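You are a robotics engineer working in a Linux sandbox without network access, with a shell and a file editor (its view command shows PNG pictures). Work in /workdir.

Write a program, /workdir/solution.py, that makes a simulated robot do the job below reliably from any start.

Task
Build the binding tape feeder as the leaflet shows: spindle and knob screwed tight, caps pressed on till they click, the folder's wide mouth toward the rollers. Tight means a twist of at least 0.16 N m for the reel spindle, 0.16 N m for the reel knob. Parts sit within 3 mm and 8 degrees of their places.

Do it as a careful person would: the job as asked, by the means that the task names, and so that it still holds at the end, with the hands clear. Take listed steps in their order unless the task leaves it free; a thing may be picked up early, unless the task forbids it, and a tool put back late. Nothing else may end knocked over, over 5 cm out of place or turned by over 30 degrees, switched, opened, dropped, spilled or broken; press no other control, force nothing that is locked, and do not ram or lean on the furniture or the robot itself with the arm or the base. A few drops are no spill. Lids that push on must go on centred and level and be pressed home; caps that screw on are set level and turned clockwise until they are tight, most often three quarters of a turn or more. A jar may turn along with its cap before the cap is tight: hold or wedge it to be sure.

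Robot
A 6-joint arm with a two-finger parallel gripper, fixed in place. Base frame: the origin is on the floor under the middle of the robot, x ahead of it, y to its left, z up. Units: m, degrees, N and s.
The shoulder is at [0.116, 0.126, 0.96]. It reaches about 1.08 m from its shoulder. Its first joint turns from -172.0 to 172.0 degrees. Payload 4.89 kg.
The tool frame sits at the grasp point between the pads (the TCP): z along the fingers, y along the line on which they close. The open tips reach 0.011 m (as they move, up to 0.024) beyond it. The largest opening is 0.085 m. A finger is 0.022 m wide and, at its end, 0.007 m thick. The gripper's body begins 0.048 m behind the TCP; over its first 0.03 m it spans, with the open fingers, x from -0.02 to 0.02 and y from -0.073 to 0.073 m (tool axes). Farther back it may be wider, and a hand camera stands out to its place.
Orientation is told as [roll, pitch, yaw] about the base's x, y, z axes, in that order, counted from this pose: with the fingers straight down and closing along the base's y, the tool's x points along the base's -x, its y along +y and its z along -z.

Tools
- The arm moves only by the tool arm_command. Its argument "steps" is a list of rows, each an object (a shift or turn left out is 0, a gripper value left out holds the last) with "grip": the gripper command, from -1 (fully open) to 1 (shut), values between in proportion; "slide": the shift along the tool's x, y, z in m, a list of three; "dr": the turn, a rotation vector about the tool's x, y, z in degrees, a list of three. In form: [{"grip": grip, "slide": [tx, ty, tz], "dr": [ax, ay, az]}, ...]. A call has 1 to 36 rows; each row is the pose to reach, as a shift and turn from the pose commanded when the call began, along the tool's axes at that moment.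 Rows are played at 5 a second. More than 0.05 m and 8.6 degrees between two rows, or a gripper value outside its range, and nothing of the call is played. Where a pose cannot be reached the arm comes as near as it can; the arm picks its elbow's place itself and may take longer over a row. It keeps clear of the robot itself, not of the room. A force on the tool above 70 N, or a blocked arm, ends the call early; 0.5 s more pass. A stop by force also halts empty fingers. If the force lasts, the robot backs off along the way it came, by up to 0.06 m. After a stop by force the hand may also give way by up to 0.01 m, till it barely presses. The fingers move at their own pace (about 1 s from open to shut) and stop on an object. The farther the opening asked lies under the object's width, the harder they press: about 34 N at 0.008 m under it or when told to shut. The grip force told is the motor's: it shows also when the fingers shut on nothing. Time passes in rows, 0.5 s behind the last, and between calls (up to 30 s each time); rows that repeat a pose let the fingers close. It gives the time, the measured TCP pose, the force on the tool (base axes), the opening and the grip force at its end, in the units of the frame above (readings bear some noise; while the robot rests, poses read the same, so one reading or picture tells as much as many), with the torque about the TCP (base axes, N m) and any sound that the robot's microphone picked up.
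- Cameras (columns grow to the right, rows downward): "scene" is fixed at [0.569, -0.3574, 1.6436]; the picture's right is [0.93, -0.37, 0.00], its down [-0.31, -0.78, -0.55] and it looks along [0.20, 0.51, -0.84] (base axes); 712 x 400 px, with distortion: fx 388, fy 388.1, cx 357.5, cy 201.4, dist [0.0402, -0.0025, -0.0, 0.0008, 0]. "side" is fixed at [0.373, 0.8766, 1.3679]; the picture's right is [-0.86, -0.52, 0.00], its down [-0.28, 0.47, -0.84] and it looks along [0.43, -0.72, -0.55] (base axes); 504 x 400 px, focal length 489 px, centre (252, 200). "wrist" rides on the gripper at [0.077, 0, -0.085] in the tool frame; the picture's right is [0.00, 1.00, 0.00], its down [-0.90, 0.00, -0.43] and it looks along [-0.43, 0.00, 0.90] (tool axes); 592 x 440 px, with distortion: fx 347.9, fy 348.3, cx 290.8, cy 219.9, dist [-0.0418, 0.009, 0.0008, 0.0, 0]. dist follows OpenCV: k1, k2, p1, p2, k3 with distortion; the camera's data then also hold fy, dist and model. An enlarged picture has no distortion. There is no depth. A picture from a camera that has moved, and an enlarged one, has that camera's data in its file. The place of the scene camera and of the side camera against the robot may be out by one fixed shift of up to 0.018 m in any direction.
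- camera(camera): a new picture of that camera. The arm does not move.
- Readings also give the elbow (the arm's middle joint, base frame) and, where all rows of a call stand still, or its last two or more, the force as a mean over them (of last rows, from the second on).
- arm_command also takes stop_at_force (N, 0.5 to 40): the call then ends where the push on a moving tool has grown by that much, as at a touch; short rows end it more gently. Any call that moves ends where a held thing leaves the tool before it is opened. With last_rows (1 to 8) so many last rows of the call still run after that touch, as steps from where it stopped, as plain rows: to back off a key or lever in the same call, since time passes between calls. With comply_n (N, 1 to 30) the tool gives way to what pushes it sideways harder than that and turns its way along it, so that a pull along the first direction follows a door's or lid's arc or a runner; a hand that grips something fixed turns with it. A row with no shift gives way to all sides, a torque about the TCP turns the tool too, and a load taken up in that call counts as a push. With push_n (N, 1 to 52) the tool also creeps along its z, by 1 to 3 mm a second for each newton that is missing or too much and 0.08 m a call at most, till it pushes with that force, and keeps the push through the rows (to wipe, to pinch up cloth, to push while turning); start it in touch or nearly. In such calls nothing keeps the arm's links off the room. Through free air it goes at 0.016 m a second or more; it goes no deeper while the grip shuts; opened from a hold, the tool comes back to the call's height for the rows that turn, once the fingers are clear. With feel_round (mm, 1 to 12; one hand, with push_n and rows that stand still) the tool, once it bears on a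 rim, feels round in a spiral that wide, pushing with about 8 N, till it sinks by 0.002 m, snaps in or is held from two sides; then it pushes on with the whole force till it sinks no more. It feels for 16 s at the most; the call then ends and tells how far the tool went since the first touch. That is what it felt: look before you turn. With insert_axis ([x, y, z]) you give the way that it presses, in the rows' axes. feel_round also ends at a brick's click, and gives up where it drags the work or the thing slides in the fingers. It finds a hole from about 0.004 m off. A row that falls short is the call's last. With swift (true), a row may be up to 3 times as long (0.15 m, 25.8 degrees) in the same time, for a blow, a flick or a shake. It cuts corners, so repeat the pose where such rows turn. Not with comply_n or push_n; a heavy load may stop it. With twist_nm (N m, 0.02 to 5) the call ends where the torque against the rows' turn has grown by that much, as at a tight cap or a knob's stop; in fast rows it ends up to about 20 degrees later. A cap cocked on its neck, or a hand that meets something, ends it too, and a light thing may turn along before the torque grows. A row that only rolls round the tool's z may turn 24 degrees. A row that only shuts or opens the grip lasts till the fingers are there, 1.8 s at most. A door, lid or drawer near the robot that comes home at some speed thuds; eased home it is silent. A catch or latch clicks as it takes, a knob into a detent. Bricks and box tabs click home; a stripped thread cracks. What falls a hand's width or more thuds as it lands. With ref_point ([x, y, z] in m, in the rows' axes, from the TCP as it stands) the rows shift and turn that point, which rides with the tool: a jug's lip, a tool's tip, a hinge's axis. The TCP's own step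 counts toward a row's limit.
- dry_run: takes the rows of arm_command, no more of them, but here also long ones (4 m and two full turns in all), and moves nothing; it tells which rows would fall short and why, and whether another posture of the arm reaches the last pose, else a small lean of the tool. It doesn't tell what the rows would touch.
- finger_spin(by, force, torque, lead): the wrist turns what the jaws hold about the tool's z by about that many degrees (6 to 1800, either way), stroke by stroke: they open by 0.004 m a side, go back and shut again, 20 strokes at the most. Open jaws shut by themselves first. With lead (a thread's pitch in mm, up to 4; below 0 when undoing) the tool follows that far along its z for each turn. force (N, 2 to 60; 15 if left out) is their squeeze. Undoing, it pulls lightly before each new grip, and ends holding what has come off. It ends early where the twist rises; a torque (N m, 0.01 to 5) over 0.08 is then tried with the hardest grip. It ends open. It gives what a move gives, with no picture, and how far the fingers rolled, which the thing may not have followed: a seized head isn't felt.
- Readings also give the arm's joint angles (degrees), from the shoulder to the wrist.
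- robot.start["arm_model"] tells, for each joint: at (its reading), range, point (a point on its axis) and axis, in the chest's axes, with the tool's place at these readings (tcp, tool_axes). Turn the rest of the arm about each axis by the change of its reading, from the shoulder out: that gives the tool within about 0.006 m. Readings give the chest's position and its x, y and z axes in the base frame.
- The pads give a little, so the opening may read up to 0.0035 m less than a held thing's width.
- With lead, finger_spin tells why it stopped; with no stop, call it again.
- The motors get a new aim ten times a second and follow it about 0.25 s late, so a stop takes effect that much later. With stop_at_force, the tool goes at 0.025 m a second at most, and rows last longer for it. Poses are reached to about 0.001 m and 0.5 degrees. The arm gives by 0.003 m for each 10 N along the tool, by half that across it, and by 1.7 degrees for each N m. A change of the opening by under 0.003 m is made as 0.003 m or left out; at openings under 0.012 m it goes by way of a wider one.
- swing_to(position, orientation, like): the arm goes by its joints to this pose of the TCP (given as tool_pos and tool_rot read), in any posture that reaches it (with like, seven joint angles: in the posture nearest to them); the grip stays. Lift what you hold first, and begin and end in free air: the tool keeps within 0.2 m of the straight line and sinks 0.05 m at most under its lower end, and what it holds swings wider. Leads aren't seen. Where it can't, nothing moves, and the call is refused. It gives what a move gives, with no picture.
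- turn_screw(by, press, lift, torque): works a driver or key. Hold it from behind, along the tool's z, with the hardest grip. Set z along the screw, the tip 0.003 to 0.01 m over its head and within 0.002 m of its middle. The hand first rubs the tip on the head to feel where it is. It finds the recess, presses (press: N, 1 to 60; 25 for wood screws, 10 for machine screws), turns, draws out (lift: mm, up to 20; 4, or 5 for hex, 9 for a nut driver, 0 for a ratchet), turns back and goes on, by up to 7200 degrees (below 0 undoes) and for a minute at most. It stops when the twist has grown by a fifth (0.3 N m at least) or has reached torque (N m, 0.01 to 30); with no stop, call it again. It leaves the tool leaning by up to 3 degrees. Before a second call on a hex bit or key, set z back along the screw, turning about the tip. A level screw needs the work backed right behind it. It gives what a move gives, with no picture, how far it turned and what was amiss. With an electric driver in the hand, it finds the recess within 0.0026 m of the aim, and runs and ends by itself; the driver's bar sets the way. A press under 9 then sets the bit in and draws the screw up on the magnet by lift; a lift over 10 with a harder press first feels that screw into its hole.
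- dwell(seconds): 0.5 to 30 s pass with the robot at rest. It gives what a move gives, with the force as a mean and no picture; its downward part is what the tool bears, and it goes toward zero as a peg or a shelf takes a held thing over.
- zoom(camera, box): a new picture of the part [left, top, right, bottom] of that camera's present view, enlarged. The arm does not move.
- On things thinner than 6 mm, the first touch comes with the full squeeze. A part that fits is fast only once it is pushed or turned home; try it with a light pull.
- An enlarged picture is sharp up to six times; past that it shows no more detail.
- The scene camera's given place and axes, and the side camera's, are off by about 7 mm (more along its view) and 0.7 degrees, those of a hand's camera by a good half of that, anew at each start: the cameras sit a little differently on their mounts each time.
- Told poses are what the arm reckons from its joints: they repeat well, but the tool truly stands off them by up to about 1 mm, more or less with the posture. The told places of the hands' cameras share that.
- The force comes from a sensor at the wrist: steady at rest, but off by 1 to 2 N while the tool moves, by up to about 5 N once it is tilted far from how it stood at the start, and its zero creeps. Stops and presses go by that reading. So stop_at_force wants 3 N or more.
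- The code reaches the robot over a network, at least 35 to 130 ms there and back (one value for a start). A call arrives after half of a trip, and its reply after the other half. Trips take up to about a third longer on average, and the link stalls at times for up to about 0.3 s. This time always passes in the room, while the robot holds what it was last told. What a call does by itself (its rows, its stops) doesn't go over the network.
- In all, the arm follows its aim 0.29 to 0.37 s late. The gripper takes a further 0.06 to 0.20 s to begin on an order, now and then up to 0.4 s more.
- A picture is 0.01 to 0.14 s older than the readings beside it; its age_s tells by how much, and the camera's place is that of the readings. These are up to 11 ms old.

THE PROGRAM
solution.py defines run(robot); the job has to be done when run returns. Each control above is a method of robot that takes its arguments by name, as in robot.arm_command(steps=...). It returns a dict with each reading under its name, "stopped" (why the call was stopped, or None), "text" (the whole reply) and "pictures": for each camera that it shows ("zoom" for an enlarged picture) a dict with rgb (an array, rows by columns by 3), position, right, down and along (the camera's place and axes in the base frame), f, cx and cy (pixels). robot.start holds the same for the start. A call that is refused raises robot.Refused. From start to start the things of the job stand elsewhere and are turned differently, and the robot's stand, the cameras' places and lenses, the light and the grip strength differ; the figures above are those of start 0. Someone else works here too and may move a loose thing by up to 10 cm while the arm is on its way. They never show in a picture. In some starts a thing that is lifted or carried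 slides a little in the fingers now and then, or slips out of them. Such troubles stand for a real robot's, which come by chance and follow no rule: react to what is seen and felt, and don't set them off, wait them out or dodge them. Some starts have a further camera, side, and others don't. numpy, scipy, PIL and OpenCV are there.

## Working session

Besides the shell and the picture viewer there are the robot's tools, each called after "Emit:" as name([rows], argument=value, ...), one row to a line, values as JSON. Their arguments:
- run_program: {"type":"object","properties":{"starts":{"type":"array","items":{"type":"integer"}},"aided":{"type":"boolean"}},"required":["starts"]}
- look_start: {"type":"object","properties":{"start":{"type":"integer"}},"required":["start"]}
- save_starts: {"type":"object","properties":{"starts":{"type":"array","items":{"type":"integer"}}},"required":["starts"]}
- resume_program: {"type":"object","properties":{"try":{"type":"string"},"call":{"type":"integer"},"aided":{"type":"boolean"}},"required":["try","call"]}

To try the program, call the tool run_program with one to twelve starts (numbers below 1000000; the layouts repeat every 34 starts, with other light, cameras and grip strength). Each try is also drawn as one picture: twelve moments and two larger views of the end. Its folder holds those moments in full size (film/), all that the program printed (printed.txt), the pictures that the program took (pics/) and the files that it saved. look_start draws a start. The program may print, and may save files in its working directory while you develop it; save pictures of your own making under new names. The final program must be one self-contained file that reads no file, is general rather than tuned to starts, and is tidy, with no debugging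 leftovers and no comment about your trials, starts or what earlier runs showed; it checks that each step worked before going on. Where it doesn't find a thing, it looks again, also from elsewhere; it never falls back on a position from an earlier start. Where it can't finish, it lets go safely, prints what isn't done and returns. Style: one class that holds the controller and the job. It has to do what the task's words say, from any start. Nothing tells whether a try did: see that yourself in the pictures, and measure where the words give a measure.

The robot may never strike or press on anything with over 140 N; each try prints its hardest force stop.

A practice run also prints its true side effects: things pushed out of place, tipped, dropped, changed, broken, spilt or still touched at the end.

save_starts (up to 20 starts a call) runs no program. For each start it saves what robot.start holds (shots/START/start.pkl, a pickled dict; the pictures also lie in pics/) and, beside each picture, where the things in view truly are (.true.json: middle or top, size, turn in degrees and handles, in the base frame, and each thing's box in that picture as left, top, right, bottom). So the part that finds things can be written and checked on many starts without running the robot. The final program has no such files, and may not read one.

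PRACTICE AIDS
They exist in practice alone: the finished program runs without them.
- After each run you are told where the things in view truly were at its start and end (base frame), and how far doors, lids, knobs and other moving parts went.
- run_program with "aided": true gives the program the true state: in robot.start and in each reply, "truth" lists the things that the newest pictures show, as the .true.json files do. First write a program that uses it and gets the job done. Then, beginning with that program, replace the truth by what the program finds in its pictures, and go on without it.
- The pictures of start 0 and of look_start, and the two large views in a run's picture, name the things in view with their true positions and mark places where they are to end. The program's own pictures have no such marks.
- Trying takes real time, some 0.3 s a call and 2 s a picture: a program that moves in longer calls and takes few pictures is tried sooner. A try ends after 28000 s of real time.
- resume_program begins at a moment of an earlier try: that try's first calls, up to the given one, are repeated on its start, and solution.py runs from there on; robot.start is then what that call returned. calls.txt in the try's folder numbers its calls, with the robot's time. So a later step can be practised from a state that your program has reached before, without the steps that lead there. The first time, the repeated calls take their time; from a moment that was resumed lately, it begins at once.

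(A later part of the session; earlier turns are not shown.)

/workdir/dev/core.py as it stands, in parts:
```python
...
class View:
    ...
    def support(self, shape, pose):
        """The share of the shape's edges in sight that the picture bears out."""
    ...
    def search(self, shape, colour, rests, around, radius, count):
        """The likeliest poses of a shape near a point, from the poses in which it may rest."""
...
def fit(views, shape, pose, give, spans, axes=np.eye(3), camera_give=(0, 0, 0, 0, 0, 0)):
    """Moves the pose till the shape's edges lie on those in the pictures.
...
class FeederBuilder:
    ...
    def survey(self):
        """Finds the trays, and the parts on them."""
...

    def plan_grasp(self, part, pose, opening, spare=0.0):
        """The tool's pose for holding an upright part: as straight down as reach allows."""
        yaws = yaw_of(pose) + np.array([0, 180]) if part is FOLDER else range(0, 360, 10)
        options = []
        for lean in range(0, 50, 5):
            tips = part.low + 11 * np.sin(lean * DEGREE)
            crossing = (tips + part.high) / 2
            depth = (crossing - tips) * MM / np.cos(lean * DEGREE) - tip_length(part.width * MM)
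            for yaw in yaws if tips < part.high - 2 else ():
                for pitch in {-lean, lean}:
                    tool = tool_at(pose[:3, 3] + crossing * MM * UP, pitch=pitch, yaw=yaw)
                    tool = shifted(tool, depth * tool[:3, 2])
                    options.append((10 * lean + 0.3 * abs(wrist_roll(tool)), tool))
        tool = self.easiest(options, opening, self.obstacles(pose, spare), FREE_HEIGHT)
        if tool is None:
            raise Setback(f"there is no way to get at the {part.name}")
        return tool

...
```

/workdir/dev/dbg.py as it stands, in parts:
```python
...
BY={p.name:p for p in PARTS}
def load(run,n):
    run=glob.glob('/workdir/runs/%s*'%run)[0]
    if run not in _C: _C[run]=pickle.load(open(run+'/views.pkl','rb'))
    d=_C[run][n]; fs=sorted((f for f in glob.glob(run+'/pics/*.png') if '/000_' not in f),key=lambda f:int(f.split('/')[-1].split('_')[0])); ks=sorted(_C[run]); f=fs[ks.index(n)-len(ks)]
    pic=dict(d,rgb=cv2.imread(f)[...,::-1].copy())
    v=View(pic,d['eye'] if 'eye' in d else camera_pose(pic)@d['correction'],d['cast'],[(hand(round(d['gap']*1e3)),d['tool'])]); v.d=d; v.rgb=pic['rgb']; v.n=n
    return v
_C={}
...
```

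View /workdir/dev/m.png

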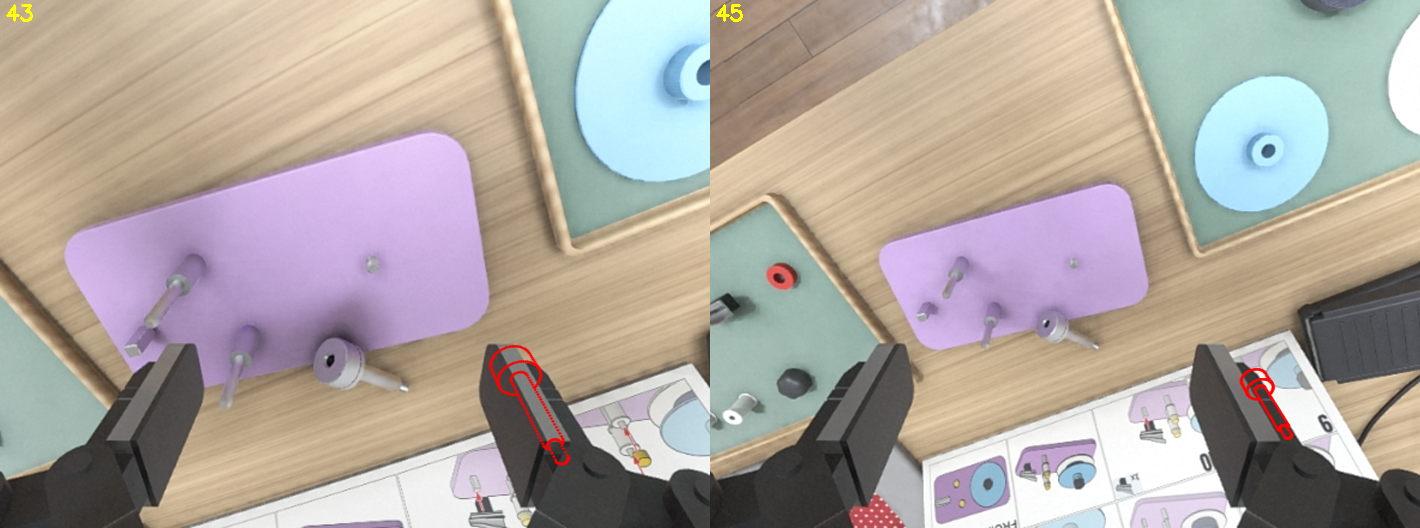

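View /workdir/runs/018_start36/film.png

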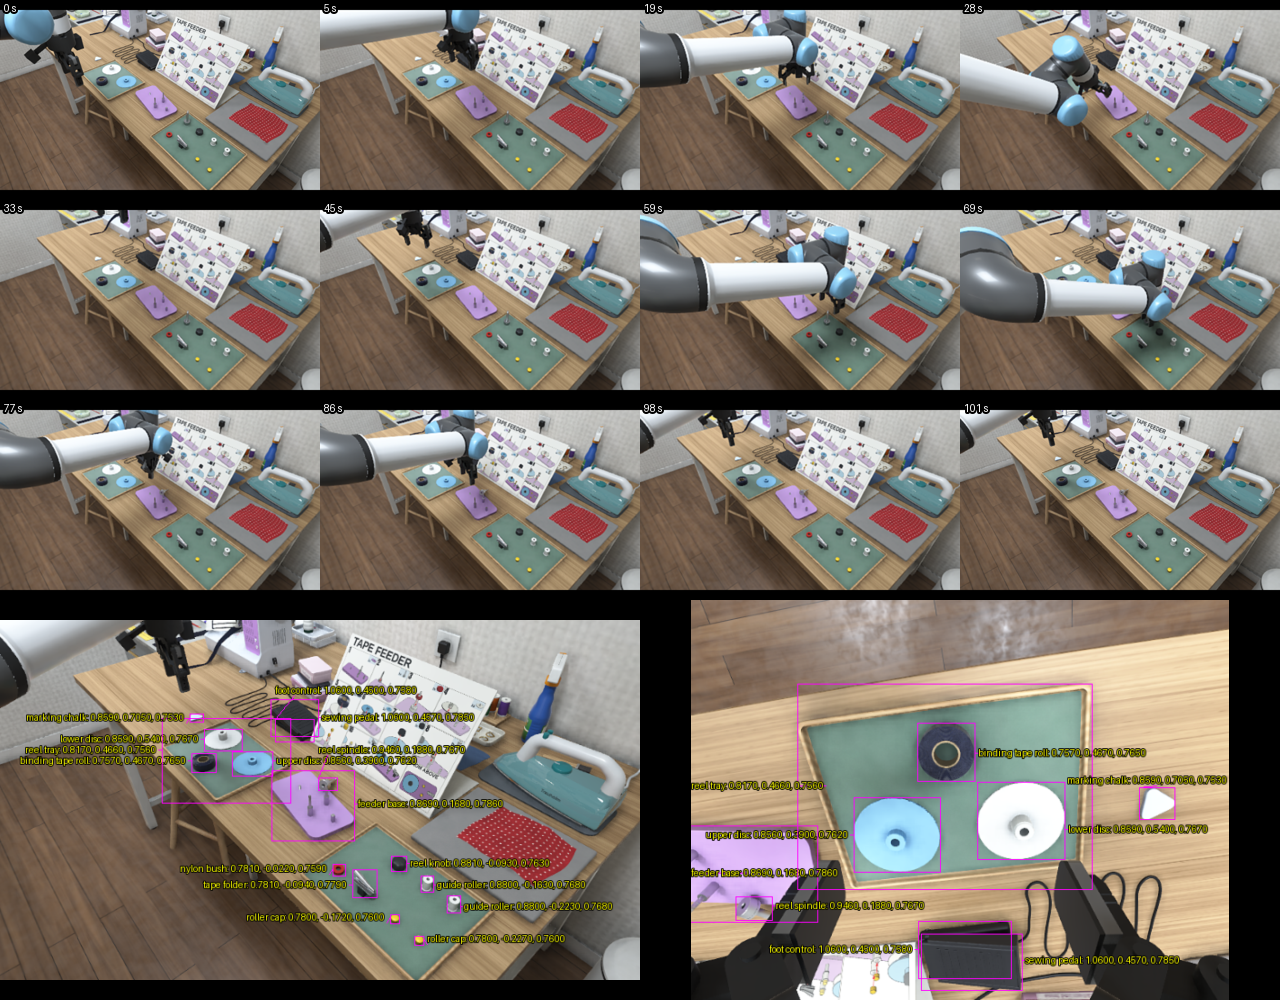

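```bash
cd /workdir
cat dev/t.py; grep -h '^confirm\|NOTE drawn' runs/018*/log.txt runs/015*/log.txt | grep drawn; python3 - <<'E'
import pickle
d=pickle.load(open('/workdir/runs/018_start36/views.pkl','rb'))
print(d[43].keys())
E
cat shots/5/pics/*wrist*.true.json | head -c 900
```

```text
from dbg import *
import re,collections
out=collections.defaultdict(list)
def holdfit(v,part,pose):
    best=[]
    for spans in ((1.5,1,0.6,0.4,0.4),(5,3,2,1,0.6,0.4,0.4)):
        p=fit([v],part.shape,pose,(3,0.3,3,0,3,0),spans,v.d['tool'][:3,:3]); best.append((v.support(part.shape,p),p))
    return max(best,key=score)
for d in sorted(glob.glob('/workdir/runs/015*')+glob.glob('/workdir/runs/018*')):
    run=d.split('/')[-1]; last=None; ref=None
    for l in open(d+'/log.txt'):
        m=re.search(r'#(\d+) view',l)
        if m: last=int(m[1])
        if l.startswith('NOTE in hand'): ref=last
        if l.startswith('NOTE hold'):
            a=load(run,ref); b=load(run,last); part=BY[b.d['held']]; H=b.d['in_hand']
            s0,p0=holdfit(a,part,a.d['tool']@H); p0=inverse(a.d['tool'])@p0
            s1,p1=holdfit(b,part,b.d['tool']@p0); p1=inverse(b.d['tool'])@p1
            rot=lambda p,q: Rotation.from_matrix(p[:3,:3]@q[:3,:3].T).as_rotvec(degrees=True)[1]
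            out[part.name].append((run,(p0-H)[0,3]*1e3,(p0-H)[2,3]*1e3,rot(p0,H),(p1-p0)[0,3]*1e3,(p1-p0)[2,3]*1e3,rot(p1,p0),s0,s1))
    _C=None; import dbg; dbg._C.clear()
for k,v in out.items():
    A=np.array([x[1:] for x in v]); med=np.median(A,0); mad=1.48*np.median(abs(A-med),0)
    print(k,len(v),'bias',med[:3],'+-',mad[:3],'diff',med[3:6],'+-',mad[3:6])
    for x in v:
        if abs(x[4])>0.8 or abs(x[5])>1 or abs(x[6])>1.5: print('    ',x[0][4:],np.array(x[4:]))
NOTE drawn 0.0237 [0.92 0.05 0.74] -95.9 -85.9
NOTE drawn 0.0308 [0.92 0.17 0.75] -107.5 -96.5
NOTE drawn 0.0132 [0.91 0.17 0.75] -114.4 -107.5
NOTE drawn 0.0116 [0.93 0.12 0.75] -103.6 -97.3
NOTE drawn 2.34e-06 [0.92 0.12 0.75] -105.8 -103.6
NOTE drawn 0.0284 [0.93 0.07 0.75] -94.2 -83.5
dict_keys(['position', 'right', 'down', 'along', 'f', 'cx', 'cy', 'fy', 'dist', 'model', 'age_s', 'tool', 'gap', 'eye', 'cast', 'base', 'held', 'in_hand', 'done', 'truth', 'fits'])
{"time_s": 0.0, "things": [{"name": "feeder base", "centre": [0.802, 0.061, 0.786], "size": [0.22, 0.115, 0.072], "yaw": -99.0, "tilt": 0, "foot_top_z": [0.75, 0.821], "box": [16, 383, 159, 451]}, {"name": "nylon bush", "centre": [0.685, -0.12, 0.759], "size": [0.024, 0.023, 0.008], "yaw": -90.0, "tilt": 0, "foot_top_z": [0.755, 0.763]}, {"name": "lower disc", "centre": [0.759, 0.433, 0.767], "size": [0.104, 0.101, 0.023], "yaw": -91.0, "tilt": 0, "foot_top_z": [0.755, 0.778], "box": [293, 378, 364, 425]}, {"name": "binding tape roll", "centre": [0.657, 0.361, 0.765], "size": [0.058, 0.058, 0.02], "yaw": -91.0, "tilt": 0, "foot_top_z": [0.755, 0.775], "box": [256, 336, 300, 379]}, {"name": "upper disc", "centre": [0.755, 0.283, 0.762], "size": [0.104, 0.101, 0.015], "yaw": -91.0, "tilt": 0, "foot_top_z": [0.755, 0.77], "box": [192, 375, 262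, 424]}, {"name": "guide roller", "centre": [0.7
```

```bash
cd /workdir; grep -H 'NOTE drawn' runs/018*/log.txt runs/015*/log.txt | cut -c1-120; grep -H 'NOTE calib' -A1 runs/018*/log.txt | grep -v '^--' | sed 's/runs.018_//; s/.log.txt//' | grep calib\  | cut -c1-200; for d in runs/018_*; do echo $d $(grep -m1 '^measure(spindle' $d/log.txt | cut -c1-60); done
cat > dev/t.py <<'E'
from dbg import *
import re,collections
out=collections.defaultdict(list)
def holdfit(v,part,pose):
    best=[]
    for spans in ((1,0.6,0.4,0.4),(4,3,2,1,0.6,0.4,0.4)):
        p=fit([v],part.shape,pose,(1,3,0,0,0,0),spans,v.eye[:3,:3]); best.append((v.support(part.shape,p),p))
    return max(best,key=score)
for d in sorted(glob.glob('/workdir/runs/015*')+glob.glob('/workdir/runs/018*')):
    run=d.split('/')[-1]; last=None; ref=None
    for l in open(d+'/log.txt'):
        m=re.search(r'#(\d+) view',l)
        if m: last=int(m[1])
        if l.startswith('NOTE in hand'): ref=last
        if l.startswith('NOTE hold'):
            a=load(run,ref); b=load(run,last); part=BY[b.d['held']]; H=b.d['in_hand']
            s0,p0=holdfit(a,part,a.d['tool']@H); s1,p1=holdfit(b,part,b.d['tool']@H)
            d0=a.eye[:3,:3].T@(p0-a.d['tool']@H)[:3,3]*1e3; d1=b.eye[:3,:3].T@(p1-b.d['tool']@H)[:3,3]*1e3
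            out[part.name].append((run,d0[0],d0[1],d1[0],d1[1],s0,s1))
    import dbg; dbg._C.clear()
for k,v in out.items():
    A=np.array([x[1:] for x in v]); med=np.median(A,0); mad=1.48*np.median(abs(A-med),0)
    print(k,len(v),'med',med,'+-',mad)
    for x in v:
        if abs(x[3])>0.4 or abs(x[4])>.4 or x[6]<0.7: print('    ',x[0][4:],np.array(x[1:]))
E
cd dev; python3 t.py
```

```text
runs/018_start40/log.txt:NOTE drawn 0.0237 [0.92 0.05 0.74] -95.9 -85.9
runs/018_start41/log.txt:NOTE drawn 0.0308 [0.92 0.17 0.75] -107.5 -96.5
runs/018_start41/log.txt:NOTE drawn 0.0132 [0.91 0.17 0.75] -114.4 -107.5
runs/015_start11/log.txt:NOTE drawn 0.0116 [0.93 0.12 0.75] -103.6 -97.3
runs/015_start11/log.txt:NOTE drawn 2.34e-06 [0.92 0.12 0.75] -105.8 -103.6
runs/015_start3/log.txt:NOTE drawn 0.0284 [0.93 0.07 0.75] -94.2 -83.5
start35:NOTE calib [0.95 0.68 0.8  0.91 0.89 0.86] <[863.8 127.9 750.3] yaw-89.8 up[-0. -0.  1.]> [-0.05 -0.01] [1.63 1.62 0.5 ] [1.63 2.14 0.18] [0.07 0.   0.31]
start36:NOTE calib [0.94 0.91 0.87 0.93 0.93 0.83] <[868.8 168.4 750. ] yaw-100.0 up[-0.  0.  1.]> [-0.03  0.07] [ 3.09 -3.48 -3.77] [ 2.48 -2.69 -4.45] [ 0.1   0.13 -0.21]
start38:NOTE calib [0.92 0.78 0.78 0.82 0.85 0.79] <[917.3 110.9 751.8] yaw-81.3 up[-0. -0.  1.]> [-0.13 -0.05] [ 1.34 -0.19  3.2 ] [ 1.31 -0.04  2.9 ] [-0.01  0.01  0.28]
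start40:NOTE calib [0. 0. 0. 0. 0. 0.] <[949.   54.6 749.6] yaw-86.0 up[0. 0. 1.]> [0. 0.] [ 2.34 -1.58 -8.71] [ 2.34 -1.58 -8.71] [0. 0. 0.]
start40:NOTE calib [0. 0. 0. 0. 0. 0.] <[949.1  54.7 748.8] yaw-86.0 up[0. 0. 1.]> [0. 0.] [ 2.36 -1.8  -7.88] [ 2.36 -1.8  -7.88] [-0.  0. -0.]
start40:NOTE calib [0. 0. 0. 0. 0. 0.] <[949.3  54.7 749.1] yaw-85.9 up[0. 0. 1.]> [0. 0.] [ 2.34 -1.53 -8.21] [ 2.34 -1.53 -8.21] [ 0.  0. -0.]
start40:NOTE calib [0. 0. 0. 0. 0. 0.] <[949.   54.7 749.8] yaw-86.0 up[0. 0. 1.]> [0. 0.] [ 2.33 -1.42 -8.89] [ 2.33 -1.42 -8.89] [ 0. -0. -0.]
start41:NOTE calib [0.92 0.86 0.79 0.91 0.79 0.76] <[953.4 160.1 750.9] yaw-96.5 up[-0.  0.  1.]> [-0.12  0.06] [-2.72  1.03 -2.68] [-3.48 -0.21 -2.58] [-0.26  0.16  0.14]
start42:NOTE calib [0. 0. 0. 0. 0. 0.] <[938.3 221.7 750.1] yaw-94.7 up[0. 0. 1.]> [0. 0.] [ 1.28  0.73 -5.18] [ 1.28  0.73 -5.18] [ 0. -0.  0.]
start42:NOTE calib [0. 0. 0. 0. 0. 0.] <[938.3 221.7 750.1] yaw-94.7 up[0. 0. 1.]> [0. 0.] [ 1.31  0.72 -5.22] [ 1.31  0.72 -5.22] [-0.  0.  0.]
start42:NOTE calib [0. 0. 0. 0. 0. 0.] <[938.2 221.6 749.9] yaw-94.7 up[0. 0. 1.]> [0. 0.] [ 1.3   0.69 -4.97] [ 1.3   0.69 -4.97] [ 0. -0.  0.]
start42:NOTE calib [0. 0. 0. 0. 0. 0.] <[938.3 221.6 750.2] yaw-94.7 up[0. 0. 1.]> [0. 0.] [ 1.31  0.88 -5.31] [ 1.31  0.88 -5.31] [-0.  0.  0.]
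start44:NOTE calib [0.93 0.92 0.87 0.94 0.89 0.78] <[902.3 227.7 750.9] yaw-91.0 up[-0.  0.  1.]> [-0.08  0.02] [ 0.73 -1.9  -0.66] [-0.94 -0.64 -1.6 ] [ 0.18  0.37 -0.53]
start46:NOTE calib [0.93 0.86 0.88 0.94 0.82 0.81] <[855.2 269.  750.6] yaw-85.7 up[-0. -0.  1.]> [-0.03 -0.08] [-5.6   2.07  5.58] [-3.88  2.4   4.9 ] [-0.01 -0.34 -0.39]
start47:NOTE calib [0.95 0.89 0.78 0.87 0.82 0.79] <[819.7 117.6 750.5] yaw-88.7 up[-0. -0.  1.]> [-0.11 -0.01] [2.49 4.1  5.01] [1.1  4.73 4.64] [ 0.1   0.31 -0.05]
start48:NOTE calib [0.94 0.79 0.79 0.82 0.83 0.8 ] <[857.3  55.  751. ] yaw-90.4 up[-0. -0.  1.]> [-0.16 -0.07] [-1.41  0.37 -1.28] [-0.98  0.99 -1.94] [ 0.06 -0.09 -0.22]
start51:NOTE calib [0.94 0.86 0.85 0.92 0.9  0.7 ] <[788.9 274.6 749.6] yaw-85.6 up[-0.  0.  1.]> [-0.05  0.04] [-1.76  0.61  0.18] [-1.05  0.29  0.31] [-0.05 -0.14 -0.15]
start52:NOTE calib [0.92 0.8  0.78 0.84 0.93 0.81] <[900.  171.  750.6] yaw-85.6 up[-0.  0.  1.]> [-0.07  0.02] [ 1.26 -1.07 -1.17] [ 1.38  0.17 -1.79] [ 0.21 -0.02 -0.23]
runs/018_start35 measure(spindle,<[887.8 -73.5 755.5] yaw0.0 up[0. 0. 1.]>) -
runs/018_start36 measure(spindle,<[881.4 -22.8 754.9] yaw0.0 up[0. 0. 1.]>) -
runs/018_start38 measure(spindle,<[932.1 -80. 756.6] yaw0.0 up[0. 0. 1.]>) -
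runs/018_start40
runs/018_start41 measure(spindle,<[920.4 -16.7 756.2] yaw0.0 up[0. 0. 1.]>) -
runs/018_start42
runs/018_start44 measure(spindle,<[879.5 48.4 756.1] yaw0.0 up[0. 0. 1.]>) -
runs/018_start46 measure(spindle,<[837.4 57.1 755.8] yaw0.0 up[0. 0. 1.]>) -
runs/018_start47 measure(spindle,<[832.3 -67.5 755.2] yaw0.0 up[0. 0. 1.]>) -
runs/018_start48 measure(spindle,<[ 834.6 -119.4 756.6] yaw0.0 up[0. 0. 1.]>
runs/018_start51 measure(spindle,<[768.9 83. 754.9] yaw0.0 up[0. 0. 1.]>) -
runs/018_start52 measure(spindle,<[888.8 -36.2 755.3] yaw0.0 up[0. 0. 1.]>) -
spindle 16 med [ 0.   -0.   -0.    0.03  0.97  0.95] +- [0.   0.   0.03 0.03 0.01 0.01]
     start35 [ 0.    0.    0.06 -0.8   0.97  0.95]
     start48 [ 0.   -0.   -0.05 -0.47  0.94  0.95]
bush 15 med [ 0.   -0.    0.   -0.09  1.    0.99] +- [0.   0.   0.01 0.03 0.   0.02]
lower disc 17 med [-0.   -0.02 -0.    0.01  0.88  0.85] +- [0.   0.02 0.04 0.04 0.06 0.05]
     start35 [-0.   -0.   -0.09 -4.62  0.84  0.63]
     start38 [ 0.   -0.01  0.   -2.91  0.88  0.69]
tape roll 15 med [-0.    0.01  0.01 -0.05  0.94  0.95] +- [0.   0.   0.01 0.26 0.03 0.04]
upper disc 16 med [-0.   -0.01  0.01 -0.01  0.89  0.92] +- [0.   0.02 0.02 0.06 0.07 0.04]
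     start48 [-0.01 -0.03  0.09 -0.59  0.9   0.48]
knob 15 med [ 0.   -0.    0.    0.05  0.7   0.73] +- [0.01 0.   0.03 0.02 0.05 0.06]
     start11 [ 0.    0.   -0.02  0.1   0.69  0.62]
     start16 [ 0.01 -0.17 -0.02  0.95  0.78  0.68]
     start5 [ 0.   -0.   -0.05  0.04  0.71  0.68]
     start9 [-0.02 -0.01  0.01  0.06  0.7   0.69]
     start38 [ 0.   -0.    0.04  0.96  0.66  0.83]
     start41 [ 0.   -0.    0.    0.1   0.65  0.58]
     start51 [ 0.   -0.   -0.02  0.08  0.65  0.68]
     start52 [ 0.   -0.01 -0.04  0.01  0.69  0.67]
roller 30 med [-0.    0.   -0.   -0.04  0.92  0.94] +- [0.   0.   0.03 0.04 0.04 0.03]
     start9 [ 0.    0.   -0.05  1.21  0.94  0.89]
     start35 [ 0.   -0.   -0.    1.42  0.96  0.95]
cap 30 med [ 0.   -0.   -0.02 -0.04  1.    0.97] +- [0.   0.   0.02 0.03 0.   0.03]
     start38 [ 0.01 -0.   -0.13 -0.95  0.95  1.  ]
     start51 [ 0.   -0.    0.05 -0.83  1.    0.91]
folder 15 med [-0.02  0.    0.    0.01  0.76  0.73] +- [0.03 0.01 0.05 0.03 0.03 0.05]
     start35 [-0.04 -0.02  0.01 -0.03  0.7   0.69]
     start44 [-0.02 -0.    0.    0.09  0.69  0.7 ]
     start48 [-0.02 -0.03  0.04  0.18  0.71  0.66]
     start52 [-0.17  0.01  0.06  0.98  0.78  0.66]
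```

```bash
cd /workdir; grep -h '^plan_grasp' runs/018*/log.txt runs/015*/log.txt | grep -v 'up\[ *-\?0\.  *-\?0\.  *-1\. *\]' | sed 's/plan_grasp(//; s/yaw0.0 up\[0. 0. 1.\]>)//' | cut -c1-130 | head -40; echo; grep -h 'NOTE seated' runs/018*/log.txt | awk '{print $3}' | sort -n | head -12 | tr '\n' ' '; echo; grep -h -B1 'NOTE lower' runs/018*/log.txt | grep '^   #' | grep -vc stopped;  grep -h -B1 'NOTE lower' runs/018*/log.txt | grep '^   #' | grep -v stopped | head -5 | cut -c1-200; grep -h 'NOTE lower' runs/018*/log.txt | awk '{print int($3+100.5)-100}' | sort -n | uniq -c | tr '\n' ';'; grep -h 'snap' runs/018_start35/log.txt | cut -c1-260
```

```text
lower disc,<[856.3 480.6 755.5]  -> <[853.4 479.6 785.9] yaw-160.0 up[ 0.16  0.06 -0.98]>  [0.1s]
lower disc,<[847.5 479.1 755.4]  -> <[846.1 478.6 785.1] yaw-160.0 up[ 0.08  0.03 -1.  ]>  [0.1s]
lower disc,<[910.6 495.6 757.1]  -> <[904.9 493.5 788.2] yaw-160.0 up[ 0.32  0.12 -0.94]>  [0.2s]
lower disc,<[903.5 494.4 757.6]  -> <[897.8 492.3 788.7] yaw-160.0 up[ 0.32  0.12 -0.94]>  [0.2s]
upper disc,<[914.4 345.7 756.8]  -> <[912.8 345.4 785.5] yaw-170.0 up[ 0.09  0.02 -1.  ]>  [0.2s]
roller,<[ 934.  -220.   757.7]  -> <[ 932.7 -219.5  790.7] yaw160.0 up[ 0.08 -0.03 -1.  ]>  [0.1s]
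roller,<[ 934.9 -280.1  757.3]  -> <[ 933.8 -279.4  790.3] yaw150.0 up[ 0.08 -0.04 -1.  ]>  [0.1s]
post,<[980.6  26.9 744.4] yaw-85.9 up[0. 0. 1.]>) -> <[979.3  27.1 788.5] yaw170.0 up[ 0.09 -0.02 -1.  ]>  [0.1s]
post,<[976.1 129.3 750.9] yaw-96.5 up[0. 0. 1.]>) -> <[973.4 129.3 795.7] yaw180.0 up[ 0.17  0.   -0.98]>  [0.2s]
lower disc,<[899.6 531.6 756.1]  -> <[892.4 528.9 787.4] yaw-160.0 up[ 0.4   0.14 -0.91]>  [0.2s]
upper disc,<[898.  381.9 755.9]  -> <[896.5 381.3 784.6] yaw-160.0 up[ 0.08  0.03 -1.  ]>  [0.2s]
post,<[964.5 190.2 742.8] yaw-94.6 up[0. 0. 1.]>) -> <[961.8 190.2 787.6] yaw180.0 up[ 0.17  0.   -0.98]>  [0.2s]
post,<[1125.1  132.3  742.8] yaw96.3 up[0. 0. 1.]>,0.034,0.01) !! there is no way to get at the post
post,<[1125.1  132.3  742.8] yaw96.3 up[0. 0. 1.]>,0.034,0.01) !! there is no way to get at the post
lower disc,<[864.5 601.5 756.3]  -> <[857.8 597.6 787.5] yaw-150.0 up[ 0.37  0.21 -0.91]>  [0.2s]
upper disc,<[852.8 452.  756.3]  -> <[851.3 451.4 785. ] yaw-160.0 up[ 0.08  0.03 -1.  ]>  [0.1s]
lower disc,<[810.  660.6 755.8]  -> <[803.3 656.7 787.1] yaw-150.0 up[ 0.37  0.21 -0.91]>  [0.2s]
upper disc,<[814.8 510.9 755.3]  -> <[813.4 510.  784.1] yaw-150.0 up[ 0.08  0.04 -1.  ]>  [0.2s]
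lower disc,<[769.7 630.3 754.8]  -> <[765.7 628.  785.7] yaw-150.0 up[ 0.22  0.13 -0.97]>  [0.2s]
lower disc,<[704.1 644.8 755. ]  -> <[703.  643.8 784.7] yaw-140.0 up[ 0.07  0.06 -1.  ]>  [0.2s]
lower disc,<[852.4 538.8 755.7]  -> <[848.5 536.5 786.6] yaw-150.0 up[ 0.22  0.13 -0.97]>  [0.2s]
lower disc,<[871.5 550.3 753.9]  -> <[866.2 547.2 785.1] yaw-150.0 up[ 0.3   0.17 -0.94]>  [0.2s]
post,<[964.9  83.9 750.3] yaw-97.3 up[0. 0. 1.]>) -> <[963.5  83.9 794.4] yaw180.0 up[ 0.09  0.   -1.  ]>  [0.1s]
lower disc,<[921.8 490.2 755.6]  -> <[914.6 487.6 786.8] yaw-160.0 up[ 0.4   0.14 -0.91]>  [0.2s]
upper disc,<[922.9 340.7 755.1]  -> <[919.6 340.1 784.5] yaw-170.0 up[ 0.17  0.03 -0.98]>  [0.2s]
roller,<[ 931.5 -270.6  755.5]  -> <[ 930.3 -269.9  788.5] yaw150.0 up[ 0.08 -0.04 -1.  ]>  [0.1s]
lower disc,<[814.2 632.1 754.5]  -> <[808.9 629.  785.7] yaw-150.0 up[ 0.3   0.17 -0.94]>  [0.1s]
upper disc,<[818.9 482.6 753.9]  -> <[817.4 482.  782.6] yaw-160.0 up[ 0.08  0.03 -1.  ]>  [0.1s]
post,<[984.6  42.1 750.6] yaw-83.5 up[0. 0. 1.]>) -> <[981.9  42.6 795.4] yaw170.0 up[ 0.17 -0.03 -0.98]>  [0.2s]
lower disc,<[901.  460.9 756.1]  -> <[896.8 459.4 786.9] yaw-160.0 up[ 0.24  0.09 -0.97]>  [0.2s]
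upper disc,<[905.5 310.9 755.7]  -> <[903.9 310.6 784.4] yaw-170.0 up[ 0.09  0.02 -1.  ]>  [0.1s]
roller,<[ 917.1 -271.9  756. ]  -> <[ 916.  -271.2  789. ] yaw150.0 up[ 0.08 -0.04 -1.  ]>  [0.2s]
roller,<[ 916.4 -332.2  756.1]  -> <[ 915.2 -331.5  789.1] yaw150.0 up[ 0.08 -0.04 -1.  ]>  [0.1s]
lower disc,<[858.4 491.6 755.1]  -> <[855.6 490.6 785.5] yaw-160.0 up[ 0.16  0.06 -0.98]>  [0.1s]

0.704 0.735 0.739 0.755 0.773 0.777 0.777 0.782 0.796 0.828 0.865 0.869 
10
   #192 t354 arm_c n1 {'stop_at_force': 5} pos[0.8635, 0.1796, 0.8139] rot[-0.1, -0.2, 0.2] F[-1.2, -0.4, 5.7] T[0.05, 0.11, 0.03] gap56.0/30  
   #328 t580 arm_c n28 {'stop_at_force': 5} pos[0.8395, 0.0879, 0.8193] rot[0.0, -0.1, 0.2] F[-0.6, -0.2, 4.0] T[0.01, 0.04, 0.02] gap17.2/34  
   #143 t264 arm_c n12 {'stop_at_force': 12} pos[0.9051, 0.1623, 0.8222] rot[0.2, -20.3, -1.0] F[7.3, 0.6, 5.0] T[-0.05, -0.07, 0.04] gap22.7/35  
   #202 t371 arm_c n1 {'stop_at_force': 5} pos[0.9272, 0.2195, 0.8139] rot[0.2, 0.0, 5.7] F[-0.2, -0.5, 4.5] T[0.04, 0.0, 0.02] gap57.2/23  
   #448 t776 arm_c n15 {'stop_at_force': 7} pos[0.878, 0.0916, 0.7946] rot[0.1, 0.0, -112.1] F[-1.8, -0.6, 5.8] T[0.09, 0.05, 0.0] gap16.8/23  
      3 -1;     37 0;     34 1;      6 2;      2 3;      4 4;      2 5;     14 6;      1 7;      5 8;      1 14;      1 17;      1 18;      2 21;      1 27;      1 35;      2 40;      1 50;   #375 t654 arm_c n10 {'stop_at_force': 12} pos[0.8399, 0.0878, 0.8418] rot[0.0, 0.0, 0.5] F[0.9, -0.2, 0.0] T[-0.01, 0.02, 0.03] gap13.2/34 snap stopped in row 8: the force on the tool changed by as much as was asked; the commanded pose now lies on the row's
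NOTE press -0.106 (0.9,-0.2,0) snap
   #399 t689 arm_c n10 {'stop_at_force': 12} pos[0.8894, 0.1002, 0.8416] rot[-0.1, 0.0, 0.3] F[0.7, 0.6, 0.6] T[-0.07, 0.04, 0.02] gap14.0/34 snap stopped in row 9: the force on the tool changed by as much as was asked; the commanded pose now lies on the row's
NOTE press -0.123 (0.7,0.6,0.6) snap
```

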